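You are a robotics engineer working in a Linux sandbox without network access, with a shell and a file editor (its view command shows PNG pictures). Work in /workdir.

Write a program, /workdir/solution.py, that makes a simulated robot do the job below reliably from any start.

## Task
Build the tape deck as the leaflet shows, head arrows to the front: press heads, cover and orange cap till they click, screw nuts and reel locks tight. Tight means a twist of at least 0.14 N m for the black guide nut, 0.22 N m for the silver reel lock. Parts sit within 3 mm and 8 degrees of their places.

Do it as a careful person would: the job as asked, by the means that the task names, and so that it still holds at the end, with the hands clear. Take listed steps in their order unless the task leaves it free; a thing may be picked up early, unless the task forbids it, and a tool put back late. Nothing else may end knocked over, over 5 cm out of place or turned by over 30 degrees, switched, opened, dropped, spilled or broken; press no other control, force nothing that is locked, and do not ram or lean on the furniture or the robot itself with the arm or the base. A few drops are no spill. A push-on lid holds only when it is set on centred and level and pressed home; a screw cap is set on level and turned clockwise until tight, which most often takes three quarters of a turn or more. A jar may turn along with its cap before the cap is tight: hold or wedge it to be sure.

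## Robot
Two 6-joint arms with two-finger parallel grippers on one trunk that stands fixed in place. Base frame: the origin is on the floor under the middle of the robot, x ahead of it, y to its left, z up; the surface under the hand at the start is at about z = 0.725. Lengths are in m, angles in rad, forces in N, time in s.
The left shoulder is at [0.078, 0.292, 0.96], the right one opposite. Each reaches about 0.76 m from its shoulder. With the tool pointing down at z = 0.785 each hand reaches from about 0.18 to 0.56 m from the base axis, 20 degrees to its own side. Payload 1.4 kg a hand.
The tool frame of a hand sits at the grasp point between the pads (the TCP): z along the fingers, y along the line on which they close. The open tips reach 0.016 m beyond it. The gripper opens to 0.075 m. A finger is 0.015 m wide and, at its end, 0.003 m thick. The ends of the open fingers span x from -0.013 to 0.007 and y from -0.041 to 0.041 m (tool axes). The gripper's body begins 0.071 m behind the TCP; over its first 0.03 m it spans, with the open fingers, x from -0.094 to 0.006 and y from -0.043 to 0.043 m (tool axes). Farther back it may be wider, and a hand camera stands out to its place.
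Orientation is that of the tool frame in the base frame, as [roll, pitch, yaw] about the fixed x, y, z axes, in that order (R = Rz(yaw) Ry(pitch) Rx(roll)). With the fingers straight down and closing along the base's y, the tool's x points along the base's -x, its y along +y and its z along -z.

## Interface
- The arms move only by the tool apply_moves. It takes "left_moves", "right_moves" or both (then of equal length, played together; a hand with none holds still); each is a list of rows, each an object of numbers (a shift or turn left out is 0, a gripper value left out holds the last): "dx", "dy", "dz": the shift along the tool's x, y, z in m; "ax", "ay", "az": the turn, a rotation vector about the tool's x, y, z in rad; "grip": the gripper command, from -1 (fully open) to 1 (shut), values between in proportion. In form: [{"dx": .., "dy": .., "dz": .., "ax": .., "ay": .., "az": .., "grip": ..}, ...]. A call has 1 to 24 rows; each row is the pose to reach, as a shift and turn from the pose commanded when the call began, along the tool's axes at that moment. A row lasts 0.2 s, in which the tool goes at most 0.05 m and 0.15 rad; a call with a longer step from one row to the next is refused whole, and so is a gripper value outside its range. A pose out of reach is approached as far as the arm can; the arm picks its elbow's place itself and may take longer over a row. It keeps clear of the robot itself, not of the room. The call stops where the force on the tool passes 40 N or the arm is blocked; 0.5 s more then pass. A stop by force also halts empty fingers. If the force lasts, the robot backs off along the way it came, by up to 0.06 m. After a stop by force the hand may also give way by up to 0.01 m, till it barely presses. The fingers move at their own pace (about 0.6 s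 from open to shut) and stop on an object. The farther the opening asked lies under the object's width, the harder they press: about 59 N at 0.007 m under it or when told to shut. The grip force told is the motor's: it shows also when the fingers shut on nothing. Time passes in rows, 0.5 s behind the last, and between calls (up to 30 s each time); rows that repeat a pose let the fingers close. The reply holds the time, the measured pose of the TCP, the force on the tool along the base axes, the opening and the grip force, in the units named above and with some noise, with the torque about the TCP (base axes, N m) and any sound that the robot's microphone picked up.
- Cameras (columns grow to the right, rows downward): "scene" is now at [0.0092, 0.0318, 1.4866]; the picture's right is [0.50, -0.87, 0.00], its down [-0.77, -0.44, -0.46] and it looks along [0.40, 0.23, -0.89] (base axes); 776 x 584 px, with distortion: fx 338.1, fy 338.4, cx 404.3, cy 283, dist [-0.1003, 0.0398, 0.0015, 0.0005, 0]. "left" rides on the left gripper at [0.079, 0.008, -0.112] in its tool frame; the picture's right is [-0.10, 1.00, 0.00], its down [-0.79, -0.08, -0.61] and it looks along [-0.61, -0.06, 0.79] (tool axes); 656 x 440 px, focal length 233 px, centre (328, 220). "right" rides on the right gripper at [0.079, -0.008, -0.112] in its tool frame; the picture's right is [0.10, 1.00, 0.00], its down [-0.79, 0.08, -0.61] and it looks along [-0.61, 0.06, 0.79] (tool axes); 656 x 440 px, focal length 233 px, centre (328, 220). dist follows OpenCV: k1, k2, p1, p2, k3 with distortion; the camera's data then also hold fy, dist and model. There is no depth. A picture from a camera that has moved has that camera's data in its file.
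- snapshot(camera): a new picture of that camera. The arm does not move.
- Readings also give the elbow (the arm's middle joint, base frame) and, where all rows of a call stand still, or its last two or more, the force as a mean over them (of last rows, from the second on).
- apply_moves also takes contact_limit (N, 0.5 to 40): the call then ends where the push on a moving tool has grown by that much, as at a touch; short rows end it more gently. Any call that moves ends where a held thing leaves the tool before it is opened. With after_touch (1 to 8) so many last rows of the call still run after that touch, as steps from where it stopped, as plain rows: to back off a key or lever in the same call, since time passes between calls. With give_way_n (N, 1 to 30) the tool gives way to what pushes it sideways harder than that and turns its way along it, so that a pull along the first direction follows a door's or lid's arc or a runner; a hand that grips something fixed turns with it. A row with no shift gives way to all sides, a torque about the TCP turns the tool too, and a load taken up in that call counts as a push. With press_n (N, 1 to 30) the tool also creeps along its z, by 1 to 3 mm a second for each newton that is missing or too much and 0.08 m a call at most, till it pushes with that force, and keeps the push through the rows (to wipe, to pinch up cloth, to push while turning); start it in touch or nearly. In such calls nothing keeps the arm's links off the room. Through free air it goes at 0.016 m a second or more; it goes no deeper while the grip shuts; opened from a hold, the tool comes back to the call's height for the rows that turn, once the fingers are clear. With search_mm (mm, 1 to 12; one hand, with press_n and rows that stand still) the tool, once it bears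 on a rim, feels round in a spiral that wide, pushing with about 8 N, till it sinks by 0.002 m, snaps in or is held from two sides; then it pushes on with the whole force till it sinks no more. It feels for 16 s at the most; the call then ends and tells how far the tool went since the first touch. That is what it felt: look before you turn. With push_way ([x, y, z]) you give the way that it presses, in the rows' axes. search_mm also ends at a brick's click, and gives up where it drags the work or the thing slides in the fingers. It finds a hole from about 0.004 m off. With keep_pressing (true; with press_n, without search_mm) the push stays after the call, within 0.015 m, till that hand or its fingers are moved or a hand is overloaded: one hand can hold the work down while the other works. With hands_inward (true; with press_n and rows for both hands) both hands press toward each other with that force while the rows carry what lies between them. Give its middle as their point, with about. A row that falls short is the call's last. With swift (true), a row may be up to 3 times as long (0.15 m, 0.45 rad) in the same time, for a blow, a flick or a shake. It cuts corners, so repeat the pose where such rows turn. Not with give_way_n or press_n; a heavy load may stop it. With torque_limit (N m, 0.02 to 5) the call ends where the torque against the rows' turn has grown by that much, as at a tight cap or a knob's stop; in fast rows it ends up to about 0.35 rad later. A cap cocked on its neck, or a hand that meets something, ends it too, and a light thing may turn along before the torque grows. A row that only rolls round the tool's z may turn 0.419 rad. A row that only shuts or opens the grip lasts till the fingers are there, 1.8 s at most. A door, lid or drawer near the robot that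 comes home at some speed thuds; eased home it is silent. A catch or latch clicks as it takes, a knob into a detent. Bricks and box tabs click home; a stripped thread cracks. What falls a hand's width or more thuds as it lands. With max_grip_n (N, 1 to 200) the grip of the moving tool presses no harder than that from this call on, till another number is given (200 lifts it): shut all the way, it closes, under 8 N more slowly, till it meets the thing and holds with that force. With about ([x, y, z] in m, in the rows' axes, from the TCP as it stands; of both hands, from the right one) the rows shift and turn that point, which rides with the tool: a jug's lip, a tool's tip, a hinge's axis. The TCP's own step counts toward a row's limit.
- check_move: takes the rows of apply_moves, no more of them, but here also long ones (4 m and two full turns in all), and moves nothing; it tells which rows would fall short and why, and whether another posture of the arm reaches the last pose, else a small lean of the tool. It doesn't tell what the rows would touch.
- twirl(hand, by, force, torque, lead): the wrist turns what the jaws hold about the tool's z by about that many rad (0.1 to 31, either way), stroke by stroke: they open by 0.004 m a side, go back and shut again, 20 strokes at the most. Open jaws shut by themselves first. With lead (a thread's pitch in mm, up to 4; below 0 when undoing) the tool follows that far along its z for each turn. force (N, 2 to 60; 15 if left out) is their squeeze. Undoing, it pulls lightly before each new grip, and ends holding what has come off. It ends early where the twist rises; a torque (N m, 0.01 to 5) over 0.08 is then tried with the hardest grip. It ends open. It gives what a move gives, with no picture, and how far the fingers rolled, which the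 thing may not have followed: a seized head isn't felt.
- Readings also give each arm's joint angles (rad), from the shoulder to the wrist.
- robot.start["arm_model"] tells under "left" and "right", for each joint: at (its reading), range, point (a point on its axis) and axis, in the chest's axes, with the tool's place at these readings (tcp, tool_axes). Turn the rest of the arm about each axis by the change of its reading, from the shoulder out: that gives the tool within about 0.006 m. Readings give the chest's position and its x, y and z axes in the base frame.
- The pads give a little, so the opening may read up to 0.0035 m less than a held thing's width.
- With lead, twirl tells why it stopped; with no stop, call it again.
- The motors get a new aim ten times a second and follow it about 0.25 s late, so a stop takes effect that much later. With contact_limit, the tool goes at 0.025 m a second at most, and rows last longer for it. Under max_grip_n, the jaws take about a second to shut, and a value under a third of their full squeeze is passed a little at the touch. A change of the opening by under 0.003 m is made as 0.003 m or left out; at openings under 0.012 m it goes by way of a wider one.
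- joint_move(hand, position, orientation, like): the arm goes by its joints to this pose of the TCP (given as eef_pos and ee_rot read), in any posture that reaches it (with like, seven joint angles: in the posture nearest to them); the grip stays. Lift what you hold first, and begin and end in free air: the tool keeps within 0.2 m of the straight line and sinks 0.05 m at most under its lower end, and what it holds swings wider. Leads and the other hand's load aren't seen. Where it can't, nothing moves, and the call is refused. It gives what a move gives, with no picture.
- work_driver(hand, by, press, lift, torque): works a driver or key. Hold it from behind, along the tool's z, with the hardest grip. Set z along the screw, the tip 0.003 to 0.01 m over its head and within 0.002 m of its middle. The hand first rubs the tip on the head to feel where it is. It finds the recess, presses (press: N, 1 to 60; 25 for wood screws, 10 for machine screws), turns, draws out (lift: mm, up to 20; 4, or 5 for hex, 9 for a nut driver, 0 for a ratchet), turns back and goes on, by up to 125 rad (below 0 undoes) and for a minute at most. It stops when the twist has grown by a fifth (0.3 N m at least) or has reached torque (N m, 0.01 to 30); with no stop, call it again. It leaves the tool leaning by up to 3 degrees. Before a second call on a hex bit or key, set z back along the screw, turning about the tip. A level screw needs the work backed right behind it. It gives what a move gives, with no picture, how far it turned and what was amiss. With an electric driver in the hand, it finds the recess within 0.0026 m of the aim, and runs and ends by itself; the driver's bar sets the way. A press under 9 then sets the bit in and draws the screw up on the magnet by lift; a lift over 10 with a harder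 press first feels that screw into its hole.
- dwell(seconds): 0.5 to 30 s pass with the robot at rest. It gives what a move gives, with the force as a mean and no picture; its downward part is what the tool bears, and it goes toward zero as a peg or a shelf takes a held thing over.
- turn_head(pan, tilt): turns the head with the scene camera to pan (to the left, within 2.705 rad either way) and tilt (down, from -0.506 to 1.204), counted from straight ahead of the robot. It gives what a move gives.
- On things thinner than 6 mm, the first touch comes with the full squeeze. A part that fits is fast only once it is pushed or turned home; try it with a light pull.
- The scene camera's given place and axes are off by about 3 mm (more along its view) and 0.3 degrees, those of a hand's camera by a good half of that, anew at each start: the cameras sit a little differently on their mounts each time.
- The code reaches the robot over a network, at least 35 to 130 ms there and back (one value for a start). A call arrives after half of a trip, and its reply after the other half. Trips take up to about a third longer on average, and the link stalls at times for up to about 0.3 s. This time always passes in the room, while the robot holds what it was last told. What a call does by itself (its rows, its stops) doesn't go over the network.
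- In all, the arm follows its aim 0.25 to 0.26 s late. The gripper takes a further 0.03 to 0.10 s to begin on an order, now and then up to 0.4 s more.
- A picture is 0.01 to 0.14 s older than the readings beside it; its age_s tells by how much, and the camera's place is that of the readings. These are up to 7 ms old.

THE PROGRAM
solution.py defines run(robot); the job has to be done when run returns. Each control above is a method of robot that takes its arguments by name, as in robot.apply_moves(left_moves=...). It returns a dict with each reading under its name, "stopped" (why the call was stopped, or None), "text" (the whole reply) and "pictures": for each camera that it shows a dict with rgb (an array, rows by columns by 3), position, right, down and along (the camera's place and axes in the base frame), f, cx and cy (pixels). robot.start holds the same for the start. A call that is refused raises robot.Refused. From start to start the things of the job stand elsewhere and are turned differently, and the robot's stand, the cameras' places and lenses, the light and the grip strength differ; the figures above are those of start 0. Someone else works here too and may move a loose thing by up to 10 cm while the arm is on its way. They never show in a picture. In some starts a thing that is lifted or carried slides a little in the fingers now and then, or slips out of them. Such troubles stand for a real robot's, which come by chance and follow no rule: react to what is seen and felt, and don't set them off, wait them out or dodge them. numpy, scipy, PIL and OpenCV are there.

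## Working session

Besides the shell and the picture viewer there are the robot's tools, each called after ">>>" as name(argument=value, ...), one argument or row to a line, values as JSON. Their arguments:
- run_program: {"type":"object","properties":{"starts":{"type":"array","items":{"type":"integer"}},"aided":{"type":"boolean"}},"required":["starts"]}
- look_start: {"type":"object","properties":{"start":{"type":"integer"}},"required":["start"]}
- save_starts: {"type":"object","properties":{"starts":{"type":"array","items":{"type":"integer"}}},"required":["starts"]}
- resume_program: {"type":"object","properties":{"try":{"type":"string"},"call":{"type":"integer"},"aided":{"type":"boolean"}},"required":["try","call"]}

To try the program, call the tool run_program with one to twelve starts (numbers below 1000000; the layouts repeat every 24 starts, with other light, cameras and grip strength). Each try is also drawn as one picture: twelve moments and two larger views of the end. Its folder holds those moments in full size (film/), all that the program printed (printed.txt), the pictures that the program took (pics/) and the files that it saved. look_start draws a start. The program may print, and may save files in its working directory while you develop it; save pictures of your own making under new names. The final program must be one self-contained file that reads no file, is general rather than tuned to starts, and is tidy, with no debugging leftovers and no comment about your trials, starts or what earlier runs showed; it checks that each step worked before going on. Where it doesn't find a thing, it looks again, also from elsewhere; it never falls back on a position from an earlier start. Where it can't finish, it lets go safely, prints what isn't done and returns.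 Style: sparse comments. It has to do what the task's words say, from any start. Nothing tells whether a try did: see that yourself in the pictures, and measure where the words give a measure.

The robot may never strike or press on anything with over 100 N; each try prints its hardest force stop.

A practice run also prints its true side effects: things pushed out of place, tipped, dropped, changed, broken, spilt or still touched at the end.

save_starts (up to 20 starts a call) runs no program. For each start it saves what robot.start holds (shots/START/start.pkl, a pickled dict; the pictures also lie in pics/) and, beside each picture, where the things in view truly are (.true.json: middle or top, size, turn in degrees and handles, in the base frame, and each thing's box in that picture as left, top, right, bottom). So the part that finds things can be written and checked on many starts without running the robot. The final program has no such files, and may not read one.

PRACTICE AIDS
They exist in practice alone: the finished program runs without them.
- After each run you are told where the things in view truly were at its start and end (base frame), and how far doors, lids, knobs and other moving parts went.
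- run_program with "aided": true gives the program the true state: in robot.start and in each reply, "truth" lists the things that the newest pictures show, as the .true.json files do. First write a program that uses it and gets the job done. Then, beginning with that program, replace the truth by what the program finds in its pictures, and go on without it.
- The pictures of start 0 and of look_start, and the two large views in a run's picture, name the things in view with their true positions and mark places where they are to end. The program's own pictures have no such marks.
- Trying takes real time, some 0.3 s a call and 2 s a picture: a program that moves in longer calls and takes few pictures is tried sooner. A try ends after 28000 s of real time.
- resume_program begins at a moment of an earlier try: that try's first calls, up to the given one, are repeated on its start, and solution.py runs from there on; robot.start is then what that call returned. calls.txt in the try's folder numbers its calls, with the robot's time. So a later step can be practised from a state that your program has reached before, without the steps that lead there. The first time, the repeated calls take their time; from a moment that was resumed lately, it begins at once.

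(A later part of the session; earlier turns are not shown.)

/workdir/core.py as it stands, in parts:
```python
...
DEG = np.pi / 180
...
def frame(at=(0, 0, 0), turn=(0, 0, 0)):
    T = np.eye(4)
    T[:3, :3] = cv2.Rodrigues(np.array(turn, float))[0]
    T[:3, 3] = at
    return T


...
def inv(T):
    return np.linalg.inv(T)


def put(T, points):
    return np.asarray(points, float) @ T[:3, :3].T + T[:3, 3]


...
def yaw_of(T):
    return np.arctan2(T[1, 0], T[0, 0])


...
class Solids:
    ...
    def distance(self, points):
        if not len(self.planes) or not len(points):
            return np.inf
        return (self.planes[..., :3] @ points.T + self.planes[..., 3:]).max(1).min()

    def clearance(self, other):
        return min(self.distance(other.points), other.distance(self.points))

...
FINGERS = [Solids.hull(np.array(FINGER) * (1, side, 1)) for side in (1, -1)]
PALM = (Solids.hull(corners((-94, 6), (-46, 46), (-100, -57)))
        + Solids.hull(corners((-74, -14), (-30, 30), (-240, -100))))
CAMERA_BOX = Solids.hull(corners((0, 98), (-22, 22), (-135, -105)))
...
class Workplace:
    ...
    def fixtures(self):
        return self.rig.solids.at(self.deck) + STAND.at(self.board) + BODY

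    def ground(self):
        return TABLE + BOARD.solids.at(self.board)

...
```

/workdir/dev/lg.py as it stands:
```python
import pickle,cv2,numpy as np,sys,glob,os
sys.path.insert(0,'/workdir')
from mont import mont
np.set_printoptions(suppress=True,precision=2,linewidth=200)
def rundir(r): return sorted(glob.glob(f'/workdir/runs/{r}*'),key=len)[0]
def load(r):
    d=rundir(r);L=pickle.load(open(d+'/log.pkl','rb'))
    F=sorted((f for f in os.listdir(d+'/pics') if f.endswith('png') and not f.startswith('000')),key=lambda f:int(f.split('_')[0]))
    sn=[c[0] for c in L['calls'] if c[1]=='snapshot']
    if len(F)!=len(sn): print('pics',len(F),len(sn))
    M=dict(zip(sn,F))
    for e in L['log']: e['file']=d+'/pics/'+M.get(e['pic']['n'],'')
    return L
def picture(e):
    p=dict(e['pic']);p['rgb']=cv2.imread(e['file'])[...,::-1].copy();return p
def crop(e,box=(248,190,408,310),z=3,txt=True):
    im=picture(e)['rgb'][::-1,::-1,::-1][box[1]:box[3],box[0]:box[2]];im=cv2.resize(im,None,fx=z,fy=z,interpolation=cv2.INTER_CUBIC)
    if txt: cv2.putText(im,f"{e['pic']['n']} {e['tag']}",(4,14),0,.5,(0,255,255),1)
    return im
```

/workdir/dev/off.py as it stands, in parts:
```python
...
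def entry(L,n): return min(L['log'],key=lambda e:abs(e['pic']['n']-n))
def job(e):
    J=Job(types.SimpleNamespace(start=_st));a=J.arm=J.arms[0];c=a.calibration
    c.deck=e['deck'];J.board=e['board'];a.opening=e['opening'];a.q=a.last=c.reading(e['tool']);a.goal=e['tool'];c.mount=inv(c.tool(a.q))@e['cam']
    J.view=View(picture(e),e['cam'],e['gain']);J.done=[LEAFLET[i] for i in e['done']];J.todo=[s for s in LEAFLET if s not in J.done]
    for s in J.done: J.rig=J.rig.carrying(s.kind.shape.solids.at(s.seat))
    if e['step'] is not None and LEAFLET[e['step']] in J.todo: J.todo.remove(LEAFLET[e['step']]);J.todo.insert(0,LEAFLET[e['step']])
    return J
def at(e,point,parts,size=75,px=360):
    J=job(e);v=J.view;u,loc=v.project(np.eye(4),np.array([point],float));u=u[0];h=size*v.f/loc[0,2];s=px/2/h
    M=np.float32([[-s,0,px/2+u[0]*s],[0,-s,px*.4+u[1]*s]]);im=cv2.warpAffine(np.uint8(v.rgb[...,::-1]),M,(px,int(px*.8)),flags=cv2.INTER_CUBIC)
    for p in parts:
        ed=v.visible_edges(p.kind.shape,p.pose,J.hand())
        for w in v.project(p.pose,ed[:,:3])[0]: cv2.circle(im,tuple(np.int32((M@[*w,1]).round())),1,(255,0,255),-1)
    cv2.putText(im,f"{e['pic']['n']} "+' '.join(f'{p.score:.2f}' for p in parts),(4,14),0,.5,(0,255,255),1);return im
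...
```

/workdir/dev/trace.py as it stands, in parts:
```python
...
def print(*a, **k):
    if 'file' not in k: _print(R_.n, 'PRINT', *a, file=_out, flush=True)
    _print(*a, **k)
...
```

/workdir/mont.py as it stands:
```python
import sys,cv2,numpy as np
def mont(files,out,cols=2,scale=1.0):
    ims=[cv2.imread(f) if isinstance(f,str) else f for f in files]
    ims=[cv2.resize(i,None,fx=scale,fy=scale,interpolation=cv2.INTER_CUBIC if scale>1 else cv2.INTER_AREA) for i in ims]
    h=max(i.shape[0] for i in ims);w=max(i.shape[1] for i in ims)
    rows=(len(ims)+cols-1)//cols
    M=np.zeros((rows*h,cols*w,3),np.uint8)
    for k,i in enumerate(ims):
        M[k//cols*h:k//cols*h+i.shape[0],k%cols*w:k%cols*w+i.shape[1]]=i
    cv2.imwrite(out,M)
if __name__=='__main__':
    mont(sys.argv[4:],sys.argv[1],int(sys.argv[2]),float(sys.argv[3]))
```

```bash
cd /workdir; sed -n '515,545p;565,569p' runs/021_start12/out.txt | sed 's/  */ /g' | cut -c1-190; python - <<'EOF'
import sys;sys.path.insert(0,'/workdir/dev')
from lg import *
L=load('021_start12')
for c in L['calls']:
    if c[0] in (485,645,660,644,643,642,641,640):
        r=c[3];print(c[0],c[1],{k:v for k,v in c[2].items() if 'moves' not in k},[{k:round(v,4) for k,v in m.items()} for m in c[2].get('left_moves',[])],r['left_joint angles'],r['left_ft_torque'],r['left_contact_force'],[v for k,v in r.items() if 'out of reach' in k])
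EOF
```

```text
585 stroke M 0.18 F [14. 2.8 0.8] from -93 to 97 pads [ 0.6 0. 10.3] 30.9
590 stroke M 0.12 F [-9.1 -1.5 0.3] from -93 to 96 pads [ 0.7 -0.3 11.1] 30.3
595 stroke M 0.1 F [8.6 1.2 1.9] from -93 to 96 pads [ 0.9 -0.7 9.6] 30.9
600 stroke M 0.08 F [-11.9 -1.3 -0.2] from -93 to 97 pads [ 0.8 0.8 10.3] 30.9
605 stroke M 0.11 F [-1.6 -0.2 1.5] from -93 to 97 pads [0.8 0. 9.9] 30.6
610 stroke M 0.08 F [-9.2 -0.5 -0.6] from -93 to 96 pads [1.1 0.2 8.7] 30.6
611 !! apply the torque grew by the amount asked; the commanded pose is 
615 stroke M -0.06 F [0.6 0.5 0.2] from -29 to 96 pads [ 0.6 0.3 10.1] 30.9
623 TIGHTEN False 27.93 [0.07, 0.05, 0.08, 0.05, 0.1, 0.12, 0.09, 0.09] 48.5
627 stroke M 0.07 F [-15.9 -1.7 0.2] from -93 to 97 pads [ 0.5 -0.9 9. ] 30.9
632 stroke M 0.07 F [-3.3 -0.2 1.1] from -93 to 96 pads [ 0.7 0. 11.9] 30.6
633 !! apply the torque grew by the amount asked; the commanded pose is 
637 stroke M -0.25 F [-7.8 -0.9 -1.7] from 24 to 96 pads [ 0.4 -0.2 10.3] 30.9
644 TIGHTEN True 19.81 [0.17, 0.28, 0.31, 0.27, 0.26, 0.38, 0.59] 45.6
645 !! apply {'left hand out of reach, approached as far as the arm can': "row 1 (row 1: the arm can't take that pose from this posture; short by 0.0 m and 0.052 r
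645 PRINT silver reel lock: left hand out of reach, approached as far as the arm can
645 RESUME
649 look after [-0.17 0.21 0.2 ] 0.72
650 look after [-0.08 -0.05 0.14] 0.72
650 SITS 0.51 [ 0.2 -0.4 1.1] 0 truth (array([0., 0., 0.]), -58, 0)
652 stroke M 0.05 F [4.6 1. 0.9] from 31 to 96 pads [ 0.2 -1.2 7.8] 30.9
653 !! apply the torque grew by the amount asked; the commanded pose is 
657 stroke M -0.24 F [-2.3 0.2 0. ] from 95 to 97 pads [ 0.7 1.3 12. ] 30.9
659 TIGHTEN True 0.94 [0.28, 0.46] 49.2
660 !! apply {'left hand out of reach, approached as far as the arm can': "row 1 (row 1: the arm can't take that pose from this posture; short by 0.0 m and 0.052 r
660 PRINT silver reel lock: left hand out of reach, approached as far as the arm can
660 RESUME
664 look after [-0.18 0.58 0.01] 0.72
665 look after [-0.02 0.03 0.03] 0.72
665 SITS 0.58 [ 0.1 -0.2 1.3] 0 truth (array([0., 0., 0.]), -59, 0)
667 stroke M 0.03 F [4.7 0.1 0.4] from 31 to 96 pads [ 0.7 -1.3 9. ] 31.2
697 stroke M 0.04 F [3.7 1.3 1.1] from 30 to 97 pads [-0.1 0.4 10.2] 30.9
698 !! apply the torque grew by the amount asked; the commanded pose is 
702 stroke M -0.31 F [-0.6 -0.2 -0.2] from 95 to 97 pads [ 0.9 -0.3 13.1] 30.9
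704 TIGHTEN True 0.36 [0.21, 0.51] 48.2
705 == 16 silver reel lock clock 1374.5 cpu 70
485 apply_moves {} [{'dx': 0.0, 'dy': 0.0, 'dz': 0.0, 'ax': 0.0, 'ay': -0.0, 'az': 0.0, 'grip': -0.2533}, {'dx': -0.0001, 'dy': 0.0001, 'dz': -0.009, 'ax': 0.0, 'ay': -0.0, 'az': -0.0, 'grip': -0.2533}, {'dx': -0.0002, 'dy': 0.0003, 'dz': -0.018, 'ax': 0.0, 'ay': -0.0, 'az': -0.0, 'grip': -0.2533}, {'dx': -0.0002, 'dy': 0.0004, 'dz': -0.0271, 'ax': 0.0, 'ay': -0.0, 'az': -0.0, 'grip': -0.2533}, {'dx': -0.0003, 'dy': 0.0006, 'dz': -0.0361, 'ax': 0.0, 'ay': -0.0, 'az': -0.0, 'grip': -0.2533}, {'dx': -0.0004, 'dy': 0.0007, 'dz': -0.0451, 'ax': 0.0001, 'ay': -0.0, 'az': -0.0, 'grip': -0.2533}, {'dx': -0.0004, 'dy': 0.0007, 'dz': -0.0451, 'ax': 0.0001, 'ay': -0.0, 'az': -0.0, 'grip': -0.2533}, {'dx': -0.0004, 'dy': 0.0007, 'dz': -0.0451, 'ax': 0.0001, 'ay': -0.0, 'az': -0.0, 'grip': -0.2533}] [0.305, 0.738, 0.0, 1.414, 1.009, 1.576, 1.096] [0.0, 0.01, 0.04] [0.9, 0.1, 0.7] ["row 1 (row 1: the arm can't take that pose from this posture; short by 0.0 m and 0.07 rad)"]
640 apply_moves {'max_grip_n': 200} [{'dx': 0.0, 'dy': 0.0, 'dz': -0.0, 'ax': 0.0028, 'ay': 0.0001, 'az': 0.0154, 'grip': 1.0}, {'dx': 0.0001, 'dy': 0.0, 'dz': -0.0, 'ax': 0.0055, 'ay': 0.0003, 'az': 0.0308, 'grip': 1.0}, {'dx': 0.0001, 'dy': 0.0001, 'dz': -0.0, 'ax': 0.0083, 'ay': 0.0004, 'az': 0.0462, 'grip': 1.0}] [-0.127, 1.037, 0.0, 0.808, 1.29, 1.761, 1.524] [0.04, -0.08, 0.31] [6.5, -0.3, -0.1] []
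641 apply_moves {'max_grip_n': 200} [{'dx': 0.0, 'dy': 0.0, 'dz': -0.0, 'ax': 0.0034, 'ay': 0.0002, 'az': 0.0188, 'grip': 1.0}, {'dx': 0.0001, 'dy': 0.0, 'dz': -0.0, 'ax': 0.0067, 'ay': 0.0004, 'az': 0.0377, 'grip': 1.0}, {'dx': 0.0001, 'dy': 0.0001, 'dz': -0.0, 'ax': 0.0101, 'ay': 0.0005, 'az': 0.0565, 'grip': 1.0}] [-0.131, 1.035, 0.0, 0.812, 1.274, 1.758, 1.456] [-0.02, 0.04, 0.27] [7.0, -0.1, 1.9] []
642 apply_moves {'max_grip_n': 200} [{'dx': 0.0, 'dy': 0.0, 'dz': -0.0, 'ax': 0.004, 'ay': 0.0002, 'az': 0.0223, 'grip': 1.0}, {'dx': 0.0001, 'dy': 0.0001, 'dz': -0.0, 'ax': 0.008, 'ay': 0.0004, 'az': 0.0445, 'grip': 1.0}, {'dx': 0.0001, 'dy': 0.0001, 'dz': -0.0, 'ax': 0.0119, 'ay': 0.0006, 'az': 0.0668, 'grip': 1.0}] [-0.129, 1.033, 0.0, 0.815, 1.262, 1.756, 1.393] [-0.06, 0.05, 0.26] [2.7, -0.1, 0.3] []
643 apply_moves {'max_grip_n': 200} [{'dx': 0.0001, 'dy': 0.0, 'dz': -0.0, 'ax': 0.0046, 'ay': 0.0002, 'az': 0.0257, 'grip': 1.0}, {'dx': 0.0001, 'dy': 0.0001, 'dz': -0.0, 'ax': 0.0092, 'ay': 0.0005, 'az': 0.0514, 'grip': 1.0}, {'dx': 0.0002, 'dy': 0.0001, 'dz': -0.0001, 'ax': 0.0138, 'ay': 0.0007, 'az': 0.0771, 'grip': 1.0}] [-0.127, 1.033, 0.0, 0.815, 1.25, 1.754, 1.323] [0.04, 0.11, 0.38] [4.6, -0.2, 2.1] []
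644 apply_moves {'max_grip_n': 200} [{'dx': 0.0001, 'dy': 0.0, 'dz': -0.0, 'ax': 0.0052, 'ay': 0.0003, 'az': 0.0291, 'grip': 1.0}, {'dx': 0.0001, 'dy': 0.0001, 'dz': -0.0, 'ax': 0.0104, 'ay': 0.0005, 'az': 0.0583, 'grip': 1.0}, {'dx': 0.0002, 'dy': 0.0001, 'dz': -0.0001, 'ax': 0.0156, 'ay': 0.0008, 'az': 0.0874, 'grip': 1.0}] [-0.127, 1.033, 0.0, 0.815, 1.237, 1.749, 1.246] [0.02, 0.12, 0.59] [-10.5, -2.5, 0.4] []
645 apply_moves {} [{'dx': 0.0, 'dy': 0.0, 'dz': 0.0, 'ax': -0.0, 'ay': -0.0, 'az': 0.0, 'grip': -0.4133}, {'dx': -0.0017, 'dy': 0.0001, 'dz': -0.0088, 'ax': 0.0, 'ay': -0.0, 'az': -0.0, 'grip': -0.4133}, {'dx': -0.0033, 'dy': 0.0001, 'dz': -0.0177, 'ax': 0.0, 'ay': -0.0, 'az': -0.0, 'grip': -0.4133}, {'dx': -0.005, 'dy': 0.0002, 'dz': -0.0265, 'ax': 0.0, 'ay': -0.0, 'az': -0.0, 'grip': -0.4133}, {'dx': -0.0066, 'dy': 0.0003, 'dz': -0.0354, 'ax': 0.0, 'ay': -0.0, 'az': -0.0, 'grip': -0.4133}, {'dx': -0.0083, 'dy': 0.0004, 'dz': -0.0442, 'ax': 0.0, 'ay': 0.0, 'az': 0.0, 'grip': -0.4133}, {'dx': -0.0083, 'dy': 0.0004, 'dz': -0.0442, 'ax': 0.0, 'ay': 0.0, 'az': 0.0, 'grip': -0.4133}, {'dx': -0.0083, 'dy': 0.0004, 'dz': -0.0442, 'ax': 0.0, 'ay': 0.0, 'az': 0.0, 'grip': -0.4133}] [-0.129, 1.033, 0.0, 0.815, 1.236, 1.749, 1.25] [-0.02, 0.01, 0.03] [0.8, -0.6, 0.4] ["row 1 (row 1: the arm can't take that pose from this posture; short by 0.0 m and 0.052 rad)"]
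660 apply_moves {} [{'dx': 0.0, 'dy': 0.0, 'dz': 0.0, 'ax': 0.0, 'ay': 0.0, 'az': 0.0, 'grip': -0.4133}, {'dx': -0.0017, 'dy': 0.0, 'dz': -0.0088, 'ax': 0.0, 'ay': -0.0, 'az': -0.0, 'grip': -0.4133}, {'dx': -0.0034, 'dy': 0.0, 'dz': -0.0177, 'ax': 0.0, 'ay': 0.0, 'az': -0.0, 'grip': -0.4133}, {'dx': -0.0051, 'dy': 0.0001, 'dz': -0.0265, 'ax': 0.0, 'ay': 0.0, 'az': -0.0, 'grip': -0.4133}, {'dx': -0.0068, 'dy': 0.0001, 'dz': -0.0353, 'ax': 0.0, 'ay': 0.0, 'az': 0.0, 'grip': -0.4133}, {'dx': -0.0085, 'dy': 0.0002, 'dz': -0.0442, 'ax': -0.0, 'ay': 0.0, 'az': 0.0, 'grip': -0.4133}, {'dx': -0.0085, 'dy': 0.0002, 'dz': -0.0442, 'ax': -0.0, 'ay': 0.0, 'az': 0.0, 'grip': -0.4133}, {'dx': -0.0085, 'dy': 0.0002, 'dz': -0.0442, 'ax': -0.0, 'ay': 0.0, 'az': 0.0, 'grip': -0.4133}] [-0.129, 1.03, 0.0, 0.817, 1.293, 1.763, 1.587] [-0.03, 0.0, -0.01] [0.2, -0.5, -0.5] ["row 1 (row 1: the arm can't take that pose from this posture; short by 0.0 m and 0.052 rad)"]
```

```bash
cd /workdir; sed -n '552,607p' runs/021_start7/out.txt | sed 's/  */ /g' | cut -c1-190
```

```text
660 == 16 silver reel lock clock 1464.7 cpu 118
663 look above NOT ALIGNED [0. 0. 0.] 0
663 inspect 0.83 moved [ 1.6 3.6 -0.4] t-e [-0.4 1.6 0.5] tilt 0/0 
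663 plan True [457. -56. 744.] pitch 15 take 19 49 [-43. 63. -32. -49. -1. -1.] place 61 49 [-13. 50. -27. -42. -1. -1.]
665 look pick NOT ALIGNED [0. 0. 0.] 0
665 feel 737.0 corr [-0.2 0.2 -0.5] tips 0.06 Fz 3.3 mount [-0.3 -1. 0.7] base [ 0.18 -0.61]
665 between 0.86 t-e [-0.8 1.9 0.1] tilt 0/0 miss [1.6 0.5 3.9]
667 look pick NOT ALIGNED [0. 0. 0.] 0
667 between 0.83 t-e [-0.2 1.5 0.6] tilt 0/0 miss [ 0.3 0.8 -4.5]
669 look pick NOT ALIGNED [0. 0. 0.] 0
669 between 0.84 t-e [-0. 1.5 0.5] tilt 0/0 miss [ 0.5 -0.3 -1.3]
671 look pick NOT ALIGNED [0. 0. 0.] 0
671 load 0.68 ch [ 0.2 0.2 -0.1] t-e [-0. 1.3 0.5] tilt 0/1
671 picked 30.0 tips 4.53
673 look hover [-0.34 -0.78 -0.2 ] 0.89
673 load 0.74 ch [ 0.1 0.1 -0. ] t-e [-1.2 1.2 0.5] tilt 0/1 off [-1. -0.1 19.5]
675 look hover NOT ALIGNED [0. 0. 0.] 0.54
675 load 0.69 ch [-0. -0. 0.1] t-e [-0.1 1.8 0.2] tilt 0/0 off [-1.9 0.2 11.8]
677 look hover [ 0.35 0.79 -0.08] 0.82
677 load 0.58 ch [-0. 0. -0.1] t-e [-1. 1.2 0.3] tilt 1/0 off [ 0. 0.9 16.7]
679 look hover [ 0.04 0.19 -0.12] 0.78
679 load 0.74 ch [0. 0.1 0.1] t-e [-1.4 1.5 0.4] tilt 1/0 off [-0.6 0.5 15.6]
680 PECK 3 [0. 0.] depth 2.45 off [0.2 0.1] F [1.3 0.2 2.5] t-e [-1.4 1.5 0.4] tilt 1/0
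681 !! apply the force on the tool passed its limit at 40 N (the reading 
681 PRINT silver reel lock: stopped in row 22 (left hand): the force on the tool passed its limit at 40 N (the readings are from after the stop); the commanded pose is now the measured one
681 RESUME
681 SETDOWN
683 !! joint the force on the tool passed its limit at 40 N (the reading 
684 !! apply the force on the tool passed its limit at 40 N (the reading 
684 PRINT silver reel lock: stopped in row 8 (left hand): the force on the tool passed its limit at 40 N (the readings are from after the stop); the commanded pose is now the measured one
684 RESUME
684 SETDOWN
687 !! apply the held thing left the tool; the commanded pose is now the 
687 PRINT silver reel lock: stopped in row 4 (left hand): the held thing left the tool; the commanded pose is now the measured one
687 RESUME
691 look after [0. 0. 0.] 0.62
692 look after [0. 0. 0.] 0.62
692 SITS 0.7 [0.1 0.3 7. ] 0 truth (array([0., 0., 8.]), -46, 0)
694 stroke M 0.0 F [ 3.4 -0.4 0.1] from -30 to 77 pads [ 1.8 -1.1 10.9] 31.2
699 stroke M 0.1 F [-4. 1. 0.5] from -112 to 77 pads [ 1.5 -0.3 9.5] 30.6
704 stroke M 0.08 F [13.8 -3.1 1. ] from -112 to 77 pads [ 1.4 -1. 11.1] 30.9
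709 stroke M 0.08 F [ 7.8 -1.6 1.3] from -112 to 77 pads [ 1.6 -0.2 10.1] 31.2
714 stroke M 0.05 F [-7.6 1.6 0. ] from -112 to 77 pads [ 1.5 -0.1 9. ] 30.9
719 stroke M 0.1 F [-7.6 2. -0.4] from -112 to 77 pads [ 1.1 -0.2 9.3] 30.9
724 stroke M 0.05 F [11.5 -3. 0.5] from -112 to 77 pads [ 0.9 -1.1 7.5] 31.2
725 !! apply the torque grew by the amount asked; the commanded pose is 
729 stroke M -0.1 F [ 4.8 -1.6 1.1] from 21 to 77 pads [ 1. -0.4 10.5] 30.9
737 TIGHTEN False 27.99 [0.08, 0.12, 0.03, 0.1, 0.12, 0.09, 0.12, 0.1] 55.4
741 stroke M 0.11 F [14.1 -2.5 0.6] from -112 to 77 pads [ 1.6 0. 10.1] 30.9
746 stroke M 0.1 F [-13.9 2.5 0.1] from -113 to 77 pads [ 0.8 -0.7 10.6] 30.9
751 stroke M 0.1 F [ 5. -0.7 1.5] from -112 to 77 pads [ 1. -0.8 12.2] 30.6
756 stroke M 0.08 F [-14.6 3.3 0. ] from -112 to 77 pads [ 1.1 0.3 13.4] 30.9
757 !! apply the torque grew by the amount asked; the commanded pose is 
761 stroke M -0.16 F [ 5.6 -0.8 1.2] from -74 to 77 pads [ 0.7 -0.8 9.7] 30.6
768 TIGHTEN True 19.2 [0.15, 0.18, 0.23, 0.29, 0.38, 0.41, 0.63] 55.4
769 PRINT failed []
```

```bash
cd /workdir; grep -c "approached as far" runs/*/out.txt | grep -v ":0"; grep -H "passed its limit" runs/0{19,20,21}*/out.txt | grep PRINT | cut -c1-100; python - <<'EOF'
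import sys;sys.path.insert(0,'/workdir/dev')
from lg import *
L=load('021_start12')
for c in L['calls']:
    if c[0] in (645,660): print(c[3]['left_finger_gap'],c[3]['clock']-L['calls'][c[0]-2][3]['clock'],c[3]['text'][:700])
L=load('021_start7')
for c in L['calls']:
    if c[0] in (680,681,682,683,684,685,686,687):
        r=c[3];m=c[2].get('left_moves',[]);print(c[0],c[1],len(m),r['left_eef_pos'],r['left_ee_rot'],r['left_joint angles'],r['left_ft_torque'],r['left_contact_force'],r['left_finger_gap'],r['stopped'])
        if c[0]==681: print([(round(x['dz']*1e3,1),round(x['az'],2)) for x in m])
EOF
grep -h THREAD runs/021*/out.txt | sed 's/  */ /g' | cut -c1-110; tail -3 runs/021_start7/printed.txt
```

```text
runs/011_start2/out.txt:10
runs/019_start22/out.txt:1
runs/021_start12/out.txt:14
runs/020_start5/out.txt:296 PRINT guide roller: stopped in row 1 (left hand): the force on the tool 
runs/020_start7/out.txt:632 PRINT silver reel lock: stopped in row 9 (left hand): the force on the t
runs/021_start7/out.txt:681 PRINT silver reel lock: stopped in row 22 (left hand): the force on the 
runs/021_start7/out.txt:684 PRINT silver reel lock: stopped in row 8 (left hand): the force on the t
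0.0531 1.400000000000091 clock: 1279.7
left_eef_pos: [0.5561, 0.3527, 0.8405]
left_ee_rot: [3.14, 0.187, -1.758]
left_contact_force: [0.8, -0.6, 0.4]
left_ft_torque: [-0.02, 0.01, 0.03]
left_finger_gap: 0.0531
left_gripper_force: 0.1
left_joint angles: [-0.129, 1.033, 0.0, 0.815, 1.236, 1.749, 1.25]
left_elbow: [0.305, 0.3321, 1.0949]
left hand out of reach, approached as far as the arm can: row 1 (row 1: the arm can't take that pose from this posture; short by 0.0 m and 0.052 rad)
right_eef_pos: [0.1452, -0.6031, 1.1127]
right_ee_rot: [-3.141, 0.698, 1.839]
right_contact_force: [-0.2, -0.2, 0.1]
right_ft_torque: [0.03, 0.03, 0.01]
right_finger_gap: 0.075
right_gripper_force: 0.0
right_joint angles: [-1.295, -0.208,
0.0528 1.7999999999999545 clock: 1303.0
left_eef_pos: [0.5567, 0.3531, 0.8412]
left_ee_rot: [-3.136, 0.192, -1.425]
left_contact_force: [0.2, -0.5, -0.5]
left_ft_torque: [-0.03, 0.0, -0.01]
left_finger_gap: 0.0528
left_gripper_force: 0.1
left_joint angles: [-0.129, 1.03, 0.0, 0.817, 1.293, 1.763, 1.587]
left_elbow: [0.304, 0.3321, 1.0961]
left hand out of reach, approached as far as the arm can: row 1 (row 1: the arm can't take that pose from this posture; short by 0.0 m and 0.052 rad)
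right_eef_pos: [0.1452, -0.6031, 1.1124]
right_ee_rot: [-3.141, 0.698, 1.839]
right_contact_force: [-0.3, -1.2, 1.0]
right_ft_torque: [0.03, 0.02, 0.0]
right_finger_gap: 0.075
right_gripper_force: 0.0
right_joint angles: [-1.295, -0.20
680 apply_moves 7 [0.5542, 0.1842, 0.856] [-3.131, 0.344, 2.897] [0.225, 0.85, 0.0, 1.11, 0.838, 1.553, -0.017] [0.02, 0.14, -0.04] [1.3, 0.2, 2.5] 0.03 None
681 apply_moves 22 [0.5602, 0.1876, 0.8548] [3.077, 0.273, 1.061] [0.211, 1.079, 0.0, 0.67, 1.412, 1.292, -1.864] [-0.08, -0.11, 0.1] [11.7, -2.1, 3.2] 0.03 stopped in row 22 (left hand): the force on the tool passed its limit at 40 N (the readings are from after the stop); the commanded pose is now the measured one
[(-2.4, 0.13), (-2.4, 0.26), (-2.3, 0.39), (-2.2, 0.52), (-2.0, 0.65), (-1.8, 0.78), (-1.6, 0.91), (-1.4, 1.04), (-1.1, 1.17), (-0.8, 1.3), (-0.5, 1.43), (-0.2, 1.56), (0.1, 1.68), (0.4, 1.81), (-3.0, 1.81), (-6.4, 1.81), (-9.7, 1.81), (-13.1, 1.81), (-16.5, 1.81), (-19.9, 1.81), (-23.2, 1.81), (-23.2, 1.81)]
682 apply_moves 2 [0.5577, 0.1886, 0.8576] [3.08, 0.272, 1.056] [0.209, 1.065, 0.0, 0.686, 1.414, 1.293, -1.871] [-0.31, -1.8, 0.01] [-22.5, 3.3, -17.0] 0.03 None
683 joint_move 0 [0.5602, 0.1867, 0.855] [3.084, 0.276, 1.107] [0.213, 1.084, 0.0, 0.66, 1.41, 1.29, -1.817] [-0.2, -0.65, 0.09] [10.1, -2.5, 1.8] 0.03 stopped (left hand): the force on the tool passed its limit at 40 N (the readings are from after the stop); the commanded pose is now the measured one
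684 apply_moves 24 [0.5524, 0.1783, 0.8587] [2.957, -0.002, 1.433] [0.34, 0.862, 0.0, 1.096, 1.002, 1.609, -1.372] [0.14, -0.22, 0.07] [-4.5, 1.8, -3.3] 0.03 stopped in row 8 (left hand): the force on the tool passed its limit at 40 N (the readings are from after the stop); the commanded pose is now the measured one
685 apply_moves 2 [0.5522, 0.1805, 0.8622] [3.019, 0.047, 1.433] [0.316, 0.922, 0.0, 0.956, 1.134, 1.546, -1.388] [0.0, -0.3, -0.02] [-9.1, 5.4, -18.3] 0.03 None
686 joint_move 0 [0.5528, 0.1799, 0.8631] [3.009, 0.02, 1.431] [0.326, 0.918, 0.0, 0.965, 1.124, 1.576, -1.382] [-0.04, 0.47, -0.02] [16.0, -2.8, -8.7] 0.03 None
687 apply_moves 22 [0.4812, 0.0968, 0.9048] [3.009, 0.061, 1.634] [0.536, 0.771, 0.0, 1.056, 1.171, 1.595, -0.97] [0.0, -0.03, -0.01] [-0.7, 0.2, 0.7] 0.0 stopped in row 4 (left hand): the held thing left the tool; the commanded pose is now the measured one
341 THREAD True turned 122 [-1.5 0.7 2.5] [(0.8376, -20.0)]
428 THREAD True turned 91 [ 2.6 -1.4 4.3] [(0.8476, -6.7)]
565 THREAD True turned 108 [-1.5 0.1 6.2] [(0.8486, -12.9)]
649 THREAD True turned 93 [0.1 0.2 6.3] [(0.8562, -1.9)]
337 THREAD True turned 120 [-1.4 0.1 4.8] [(0.8396, -10.4)]
418 THREAD True turned 128 [-1.8 0.6 4.5] [(0.8398, -10.7)]
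567 THREAD True turned 79 [-0.8 0.7 7.8] [(0.8514, -5.1)]
724 THREAD True turned 88 [-1.5 -0.8 6.8] [(0.85, -6.8)]
313 THREAD True turned 111 [-1.4 -0.5 4.4] [(0.8399, -11.0)]
396 THREAD True turned 119 [-1.3 1. 3.7] [(0.8409, -11.0)]
526 THREAD True turned 90 [-0.9 -0.6 7.6] [(0.8517, -8.2)]
613 THREAD True turned 98 [-1.1 -0.6 7.3] [(0.853, -7.1)]
347 THREAD True turned 93 [ 2.6 -1.1 11.3] [(0.8485, -6.0)]
441 THREAD True turned 105 [-2.2 -0.4 6.6] [(0.8429, -16.2)]
595 THREAD True turned 88 [ 4.7 -2.4 6.9] [(0.8567, -1.4)]
694 THREAD True turned 131 [-2. -0. 7.7] [(0.8557, -11.7), (0.8552, -8.7)]
293 THREAD True turned 121 [-2.3 -1. 4.2] [(0.8367, -10.4)]
388 THREAD True turned 128 [-2.2 0.9 4.5] [(0.8373, -10.7)]
521 THREAD True turned 144 [ 1.5 -0.3 7.7] [(0.8528, -4.5), (0.8524, -4.8)]
606 THREAD True turned 93 [-0.2 -1.1 6.4] [(0.851, -6.3)]
299 THREAD True turned 111 [-1.1 -0.6 4.3] [(0.8375, -10.7)]
382 THREAD True turned 118 [-1. -0.5 4.3] [(0.8377, -10.3)]
516 THREAD True turned 140 [-0.6 -0.8 7.3] [(0.8509, -3.8), (0.8505, -5.3)]
602 THREAD True turned 78 [-0.4 -0.8 7. ] [(0.8491, -6.7)]
329 THREAD True turned 113 [-1.5 0.6 4.9] [(0.8385, -9.3)]
413 THREAD True turned 121 [-1. 1.1 4.6] [(0.8388, -10.8)]
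552 THREAD True turned 73 [-0.7 -0.5 6.6] [(0.8528, -7.0)]
648 THREAD True turned 177 [-1.1 0.1 6.4] [(0.8478, -2.0), (0.8495, -9.1)]
372 THREAD True turned 120 [-1.8 -1.4 4.5] [(0.8429, -12.9)]
462 THREAD True turned 128 [-1.1 0.3 4.7] [(0.8435, -11.6)]
596 THREAD True turned 179 [-0.5 -1.9 8.1] [(0.8524, 0.1), (0.8541, -7.9)]
428 THREAD True turned 121 [-2.3 -1.4 3.6] [(0.8355, -11.0)]
511 THREAD True turned 118 [-1.4 -0. 4.5] [(0.8358, -12.1)]
641 THREAD True turned 129 [ 0.4 -0.9 7.8] [(0.8523, -3.2), (0.8519, -4.3)]
726 THREAD True turned 93 [ 0.6 -1.5 6.5] [(0.8512, -5.9)]
silver reel lock: stopped in row 4 (left hand): the held thing left the tool; the commanded pose is now the measured one
failed []
todo 0
```

```bash
cd /workdir; grep -h "approached as far" runs/011_start2/out.txt runs/019_start22/out.txt | cut -c1-200 | head -4; n=$(grep -n "== 4 " runs/021_start8/out.txt | cut -d: -f1); m=$(grep -n "== 5 " runs/021_start8/out.txt | cut -d: -f1); sed -n "$n,${m}p" runs/021_start8/out.txt | grep -v "look [a-z]* *\[" | sed 's/  */ /g; s/\(SURVEY [^]]*\]\).*\(capst sleeve[^;]*\).*/\1 \2/' | cut -c1-150; echo; grep -B9 "not between" runs/021_start7/out.txt runs/021_start5/out.txt -h -A8| sed 's/  */ /g' | cut -c1-150
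```

```text
106    !! apply_moves stopped in row 13 (left hand): the arm was blocked; the commanded pose is now the measured one {'left hand out of reach, approached as far as the arm can': "row 12 (row 12: the a
107    !! apply_moves None {'left hand out of reach, approached as far as the arm can': "row 12 (row 12: the arm would meet the robot's body; short by 0.009 m and 0.0 rad)", 'stops so far': 1}
113    !! apply_moves None {'left hand out of reach, approached as far as the arm can': 'row 4 (row 4: joint 4 at its end (1 is at the shoulder); short by 0.004 m and 0.052 rad)', 'stops so far': 1}
115    !! apply_moves None {'left hand out of reach, approached as far as the arm can': 'row 1 (row 1: joint 4 at its end (1 is at the shoulder); short by 0.024 m and 0.0 rad)', 'stops so far': 1}
113 == 4 capstan sleeve clock 244.8 cpu 37
116 inspect 0.46 moved [ 1.8 -1.3 -0.9] t-e [-1.5 1.3 1. ] tilt 0/0 
116 plan True [656. 97. 747.] pitch 45 take 65 30 [-23. 74. -46. -64. 24. 31.] place 34 30 [ -10. 18. 44. -104. -5. -1.]
118 between 0.63 t-e [-2.2 1.1 1. ] tilt 0/0 miss [-4.3 2.2 -7.9]
120 between 0.65 t-e [-2.4 1.7 0.6] tilt 0/0 miss [-3.9 1.4 -8.1]
122 between 0.76 t-e [-1.5 1.4 0.3] tilt 0/0 miss [-3.7 1.5 -8.1]
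124 between 0.68 t-e [-1.1 1. 0.6] tilt 0/0 miss [-4.4 1.6 -7.8]
127 between 0.72 t-e [-1. 1.1 0.4] tilt 0/0 miss [-4.7 0.7 -7.6]
129 between 0.69 t-e [-1.8 1.2 0.7] tilt 0/0 miss [-3.9 0.7 -8. ]
131 between 0.66 t-e [-1.3 1.3 0.3] tilt 0/0 miss [-4.7 0.5 -7.6]
133 between 0.7 t-e [-0.9 1.3 0.2] tilt 0/0 miss [-5.1 0.3 -7.5]
136 between 0.61 t-e [-2. 1.9 0.6] tilt 0/0 miss [-3.2 -0.5 -8.5]
138 between 0.7 t-e [-1.2 1.9 0.2] tilt 0/0 miss [-5.4 1.3 -7. ]
140 between 0.65 t-e [-1.5 1.6 0.5] tilt 0/0 miss [-4.6 0.9 -7.3]
142 between 0.64 t-e [-1.2 1.9 0.2] tilt 0/0 miss [-4.8 0.5 -7.3]
145 between 0.65 t-e [-1.1 1.7 0.2] tilt 0/0 miss [-4.8 1.4 -7.3]
147 between 0.68 t-e [-1. 1.8 0.1] tilt 0/0 miss [-5.1 1.4 -7.2]
149 between 0.68 t-e [-1.4 2. 0.2] tilt 0/0 miss [-4.8 0.6 -7.5]
151 between 0.61 t-e [-2.1 2. 0.5] tilt 0/0 miss [-3.9 -0.4 -7.6]
152 PRINT capstan sleeve: the fingers do not get a good hold of it
152 RESUME
156 SITS 0.08 [0. 0. 4.8] 0 truth (array([ 201.8, -114.4, -56. ]), 13, 0)
158 look above NOT ALIGNED [0. 0. 0.] 0.59
158 inspect 0.42 moved [-0.4 0.1 -0.1] t-e [-1.1 1.2 1.1] tilt 0/0 
158 plan True [656. 97. 747.] pitch 45 take 69 30 [-23. 74. -47. -63. 24. 31.] place 34 30 [ -10. 18. 44. -105. -5. -1.]
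160 between 0.64 t-e [-1.1 1. 0.4] tilt 0/0 miss [-5. 1. -7.4]
162 look pick NOT ALIGNED [0. 0. 0.] 0.6
162 between 0.58 t-e [-2.7 1.2 0.1] tilt 0/0 miss [-2.3 0.7 -8.9]
164 between 0.64 t-e [-1.8 1.4 0.6] tilt 0/0 miss [-4.7 0.1 -6.9]
166 between 0.68 t-e [-1.6 1.6 0.3] tilt 0/0 miss [-3.9 1.1 -7.8]
169 between 0.79 t-e [-1.3 1.5 0.2] tilt 0/0 miss [-3.9 1.1 -7.9]
171 between 0.55 t-e [-1.6 1.5 0.7] tilt 0/0 miss [-4.6 1.6 -7.3]
173 between 0.62 t-e [-1.2 1.7 0.5] tilt 0/0 miss [-5.5 1. -6.7]
175 between 0.64 t-e [-0.5 2.2 -0.1] tilt 0/0 miss [-5.2 0.4 -7.2]
178 between 0.62 t-e [-1.4 1.6 0.4] tilt 0/0 miss [-4.5 0. -7.5]
180 between 0.55 t-e [-1.5 1.8 0.3] tilt 0/0 miss [-4.5 0.8 -7.4]
182 between 0.7 t-e [-1.7 2. 0.5] tilt 0/0 miss [-4.6 0.2 -7.2]
184 between 0.63 t-e [-2.5 1.8 0.1] tilt 0/0 miss [-4.2 0.7 -7.3]
187 between 0.57 t-e [-2.2 2.4 0.6] tilt 0/0 miss [-4.1 0.8 -7.4]
189 between 0.56 t-e [-1.9 2.1 0.6] tilt 0/0 miss [-5.1 0.6 -6.6]
191 between 0.6 t-e [-2.2 2.2 0.7] tilt 0/0 miss [-4. -0.1 -7.4]
193 between 0.57 t-e [-1.8 2.5 0.5] tilt 0/0 miss [-4.2 0.7 -7.3]
194 PRINT capstan sleeve: the fingers do not get a good hold of it
194 RESUME
198 SITS 0.08 [ 0. -0. 4.6] 0 truth (array([ 201.8, -114.4, -56. ]), 13, 0)
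212 look survey NOT ALIGNED [0. 0. 0.] 0
223 SURVEY [] capst sleeve 0.46 [655. -99. 736.] t0
223 GIVEUP 0.46 [655. -99. 736.] 0
226 inspect None at [354. 340. 737.] was 0.41 
229 look above NOT ALIGNED [0. 0. 0.] 0
229 inspect None at [354. -32. 735.] was 0.40 
232 inspect None at [382. 111. 748.] was 0.36 
235 look above NOT ALIGNED [0. 0. 0.] 0
235 inspect None at [ 547. -123. 734.] was 0.39 
238 inspect None at [653. 289. 749.] was 0.32 
240 inspect None at [506. 486. 749.] was 0.31 
243 look above NOT ALIGNED [0. 0. 0.] 0
243 inspect None at [ 484. -147. 734.] was 0.30 
243 GIVEUP 0.27 [540. 876. 731.] 90
245 look above NOT ALIGNED [0. 0. 0.] 0.58
245 inspect 0.34 moved [ 0.1 -1.6 -0.9] t-e [0.4 1.4 0.9] tilt 0/0 
245 plan False [654. 97. 747.] pitch 35 take 134 30 [-18. 78. -57. -54. 0. 5.] place 27 30 [ -48. 31. 44. -107. -9. -7.]
247 look pick NOT ALIGNED [0. 0. 0.] 0.49
247 between blind t-e [0.4 1.4 0.9] tilt 0/0 miss [-0.9 -0.3 -2.5]
249 look pick NOT ALIGNED [0. 0. 0.] 0.37
249 between blind t-e [0.4 1.4 0.9] tilt 0/0 miss [-0.8 -0.1 -2.6]
251 look pick NOT ALIGNED [0. 0. 0.] 0.46
251 between blind t-e [0.4 1.4 0.9] tilt 0/0 miss [-1. 0.2 -1.3]
253 look pick NOT ALIGNED [0. 0. 0.] 0.42
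253 load 0.0 ch [0. 0. 0.] t-e [ 1.3 -1.6 1.7] tilt 1/0
253 picked 11.6 tips 11.17
253 SETDOWN
256 look pick NOT ALIGNED [0. 0. 0.] 0
260 look above NOT ALIGNED [0. 0. 0.] 0
260 inspect 0.92 moved [ 1.4 -1.3 -0.1] t-e [ 1.7 1.1 -0.1] tilt 0/0 
260 plan True [294. 2. 736.] pitch 0 take 17 30 [-51. 49. -0. -46. -2. -7.] place 37 30 [-10. 48. -15. -30. -2. 12.]
262 look pick NOT ALIGNED [0. 0. 0.] 0
262 feel 725.0 corr [-0. 0. -0.1] tips 0.01 Fz 4.2 mount [ 0.6 -0.5 0.1] base [-0.13 -1.13]
262 between 0.62 t-e [1.2 2.2 0. ] tilt 0/0 miss [ 0.6 -0.2 7.9]
264 look pick NOT ALIGNED [0. 0. 0.] 0
264 between 0.66 t-e [1.1 1.5 0.1] tilt 0/0 miss [ 0.3 1.6 -1.9]
266 look pick NOT ALIGNED [0. 0. 0.] 0
266 between 0.72 t-e [0.9 1.5 0.1] tilt 0/0 miss [ 0.4 0.2 -1.6]
268 look pick NOT ALIGNED [0. 0. 0.] 0
268 load 0.46 ch [ 0.3 -0.2 -0. ] t-e [ 0.8 1.6 -0.4] tilt 0/0
268 picked 11.6 tips 7.73
270 load 0.59 ch [ 0.2 0.1 -0. ] t-e [ 0.2 0.1 -1. ] tilt 0/0 off [-0.3 -0.1 53. ]
272 load 0.53 ch [-0. -0. -0.] t-e [ 0.2 0.4 -0.9] tilt 1/0 off [-1.2 0.6 27.9]
274 load 0.54 ch [0. 0. 0.] t-e [-0.5 -0. -0.7] tilt 1/0 off [-0.5 0. 29.7]
275 PECK 2 [0. 0.] depth 10.31 off [-0.3 -0.7] F [0.7 0.6 1. ] t-e [-0.5 -0. -0.7] tilt 1/0
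276 lowered True [-0. -0.8 0.8] [0.7 0.2 3.3]
278 SITS 0.51 [-0.1 -0.3 0.4] 0 truth (array([0., 0., 0.]), 25, 0)
278 == 5 rubber pinch roller clock 709.0 cpu 166

305 look pick [-0.41 0.05 -0.27] 0.97
305 between 0.57 t-e [-0.1 0. 0.3] tilt 0/0 miss [ -1.1 -0.2 -12.4]
307 look pick [-0.16 -0.15 -0.09] 0.96
307 between 0.76 t-e [ 0.8 -1.2 -0.6] tilt 0/0 miss [ -5. -2.2 -11.5]
309 look pick [-0.33 -0.04 -0.17] 1.0
309 between 0.78 t-e [ 0.6 -1.3 -0.5] tilt 0/1 miss [ -2.5 -2.9 -11.9]
311 look pick [-0.21 0.1 -0.11] 0.95
311 between 0.74 t-e [ 0.9 -1.4 -0.5] tilt 0/1 miss [ -1.9 -1. -12. ]
314 look pick [-0.4 -0.24 -0.19] 0.95
314 PRINT guide roller: it is not between the fingers
314 RESUME
317 look after [0.65 0.3 0.38] 0.84
318 look after [ 0.01 -0.03 0. ] 0.84
318 SITS 0.13 [0. 0. 1.7] 0 truth (array([-84.6, 151.2, -72. ]), 21, 0)
320 look above [0.42 0.09 0.33] 0.7
320 inspect 0.81 moved [-2.8 9.4 0.1] t-e [ 0.3 -0.5 -0.3] tilt 0/0 [('silver reel lock', 0.36), ('black guide nut', 0.43)]
320 plan True [356. 550. 733.] pitch 5 take 30 44 [ 41. 44. 9. -61. -2. -25.] place 36 44 [ 16. 36. 4. -49. -0. -0.]
322 look pick [-0.07 -0.22 -0.06] 0.78
--
157 look above [ 0.52 -0.93 -0.06] 0.84
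157 inspect 0.90 moved [ 0.9 -1.5 -0.1] tilt 0 
157 plan True [456. 504. 742.] pitch 0 take 20 37 [ 29. 63. -30. -32. -0. 1.] place 40 37 [-14. 40. -5. -34. -1. -2.]
159 look pick [-0.44 -0.68 -0.61] 0.89
159 feel 737.0 corr [ 0. -0. -0.1] tips 0.03 Fz 3.2 mount [0.1 1.2 2. ] base [-0. -1.22]
159 between 0.88 tilt 0 miss [1.8 0.3 3.1]
161 look pick [0.18 0.15 0.15] 0.86
161 between 0.89 tilt 0 miss [-0.2 -1.1 -1.8]
163 look pick [ 0.34 -0.3 0.23] 0.8
163 PRINT orange roller cap: it is not between the fingers
163 RESUME
166 look after [0.33 0.06 0.18] 0.84
167 look after [ 0.01 -0. -0.01] 0.84
167 SITS 0.02 [ 0. -0. 2.5] 0 truth None
169 look above [ 0.57 -0.76 0.02] 0.8
169 inspect None at [456. 504. 742.] was 0.90 
171 look above [ 0.36 -1.01 -0.11] 0.83
171 inspect 0.86 moved [-0.3 0.4 0. ] tilt 0 
```

```bash
cd /workdir; cat > /tmp/a.py <<'EOF'
import sys;sys.path.insert(0,'/workdir/dev')
from off import *
for run,ns in (('021_start8',(118,124,251)),('021_start7',(305,311))):
  L=load(run)
  for n in ns:
    e=entry(L,n);J=job(e);T=e['tool'];o=e['opening']
    pcs={'f1':FINGERS[0].at(frame((0,o/2,0))),'f2':FINGERS[1].at(frame((0,-o/2,0))),'palm':PALM,'cam':CAMERA_BOX}
    print(run,n,o,T[:3,3].round(),'deck',e['deck'][:3,3].round(),round(yaw_of(e['deck'])/DEG),'board',e['board'][:3,3].round(),{k:(round(float(s.at(T).clearance(J.fixtures())),1),round(float(s.at(T).clearance(J.ground())),1)) for k,s in pcs.items()},L['calls'][n-2][3]['left_contact_force'],L['calls'][n-2][3]['left_ft_torque'])
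    for k,s in pcs.items():
        P=s.at(T).points;d=[J.fixtures().distance(p[None]) for p in P];print('    ',k,round(min(d),1),s.points[np.argmin(d)].round(),put(inv(e['deck']),P[np.argmin(d)]).round())
EOF
python /tmp/a.py; python dev/show.py wide 021_start8 116 124 251 021_start7 303 305 311
```

```text
021_start8 118 30.200000000000003 [658.  94. 776.] deck [511. 269. 787.] -90 board [522. 269. 737.] {'f1': (0.3, 21.6), 'f2': (20.8, 16.7), 'palm': (19.4, 72.9), 'cam': (11.2, 40.2)} [4.2, -0.7, 1.9] [-0.02, 0.15, -0.09]
     f1 0.8 [  7.  28. -22.] [152. 119.  -1.]
     f2 20.8 [  7. -15. -20.] [194. 132.  -2.]
     palm 22.2 [  6.  46. -57.] [141.  91.  23.]
     cam 13.0 [  74.   22. -105.] [186.  19.   8.]
021_start8 124 30.200000000000003 [657.  95. 776.] deck [511. 269. 787.] -90 board [522. 269. 737.] {'f1': (-0.1, 22.3), 'f2': (20.2, 17.3), 'palm': (20.3, 73.7), 'cam': (12.1, 41.1)} [0.3, -0.3, 2.7] [0.02, 0.2, -0.04]
     f1 -0.1 [  7.  28. -22.] [152. 118.  -1.]
     f2 20.2 [  7. -15. -20.] [193. 131.  -2.]
     palm 23.0 [  6.  46. -57.] [141.  90.  24.]
     cam 12.8 [  74.   22. -105.] [186.  18.   9.]
021_start8 251 30.0 [650.  98. 763.] deck [511. 269. 787.] -90 board [522. 269. 737.] {'f1': (0.1, 8.7), 'f2': (4.9, 8.7), 'palm': (15.3, 68.8), 'cam': (4.3, 55.0)} [-1.2, 0.7, 1.1] [-0.01, 0.15, -0.03]
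     f1 0.7 [  7.  15. -33.] [149. 119.  -2.]
     f2 5.3 [  7. -15. -33.] [178. 111.  -2.]
     palm 15.3 [-94.  46. -57.] [137. 193.  77.]
     cam 4.3 [  98.  -22. -105.] [155.  -3.   5.]
021_start7 305 37.8 [361. 544. 754.] deck [513. 268. 787.] -90 board [524. 268. 737.] {'f1': (83.2, 1.5), 'f2': (41.0, 7.9), 'palm': (28.6, 71.8), 'cam': (69.4, 119.3)} [0.0, -2.3, 16.1] [0.03, -0.05, -0.06]
     f1 100.5 [-78.  19. -57.] [-273.  -73.   24.]
     f2 44.6 [-78. -39. -57.] [-218.  -87.   23.]
     palm 33.4 [-94. -46. -68.] [-206.  -74.   34.]
     cam 79.9 [   0.  -22. -105.] [-253. -159.   72.]
021_start7 311 37.5 [361. 547. 754.] deck [513. 268. 787.] -90 board [524. 268. 737.] {'f1': (85.7, 1.6), 'f2': (43.0, 8.9), 'palm': (31.2, 74.0), 'cam': (71.6, 121.9)} [-3.3, -4.2, 21.4] [0.21, -0.17, -0.03]
     f1 103.5 [-78.  19. -57.] [-276.  -73.   25.]
     f2 47.9 [-78. -39. -57.] [-221.  -88.   25.]
     palm 36.7 [-94. -46. -68.] [-210.  -74.   35.]
     cam 83.7 [   0.  -22. -115.] [-257. -159.   82.]
```

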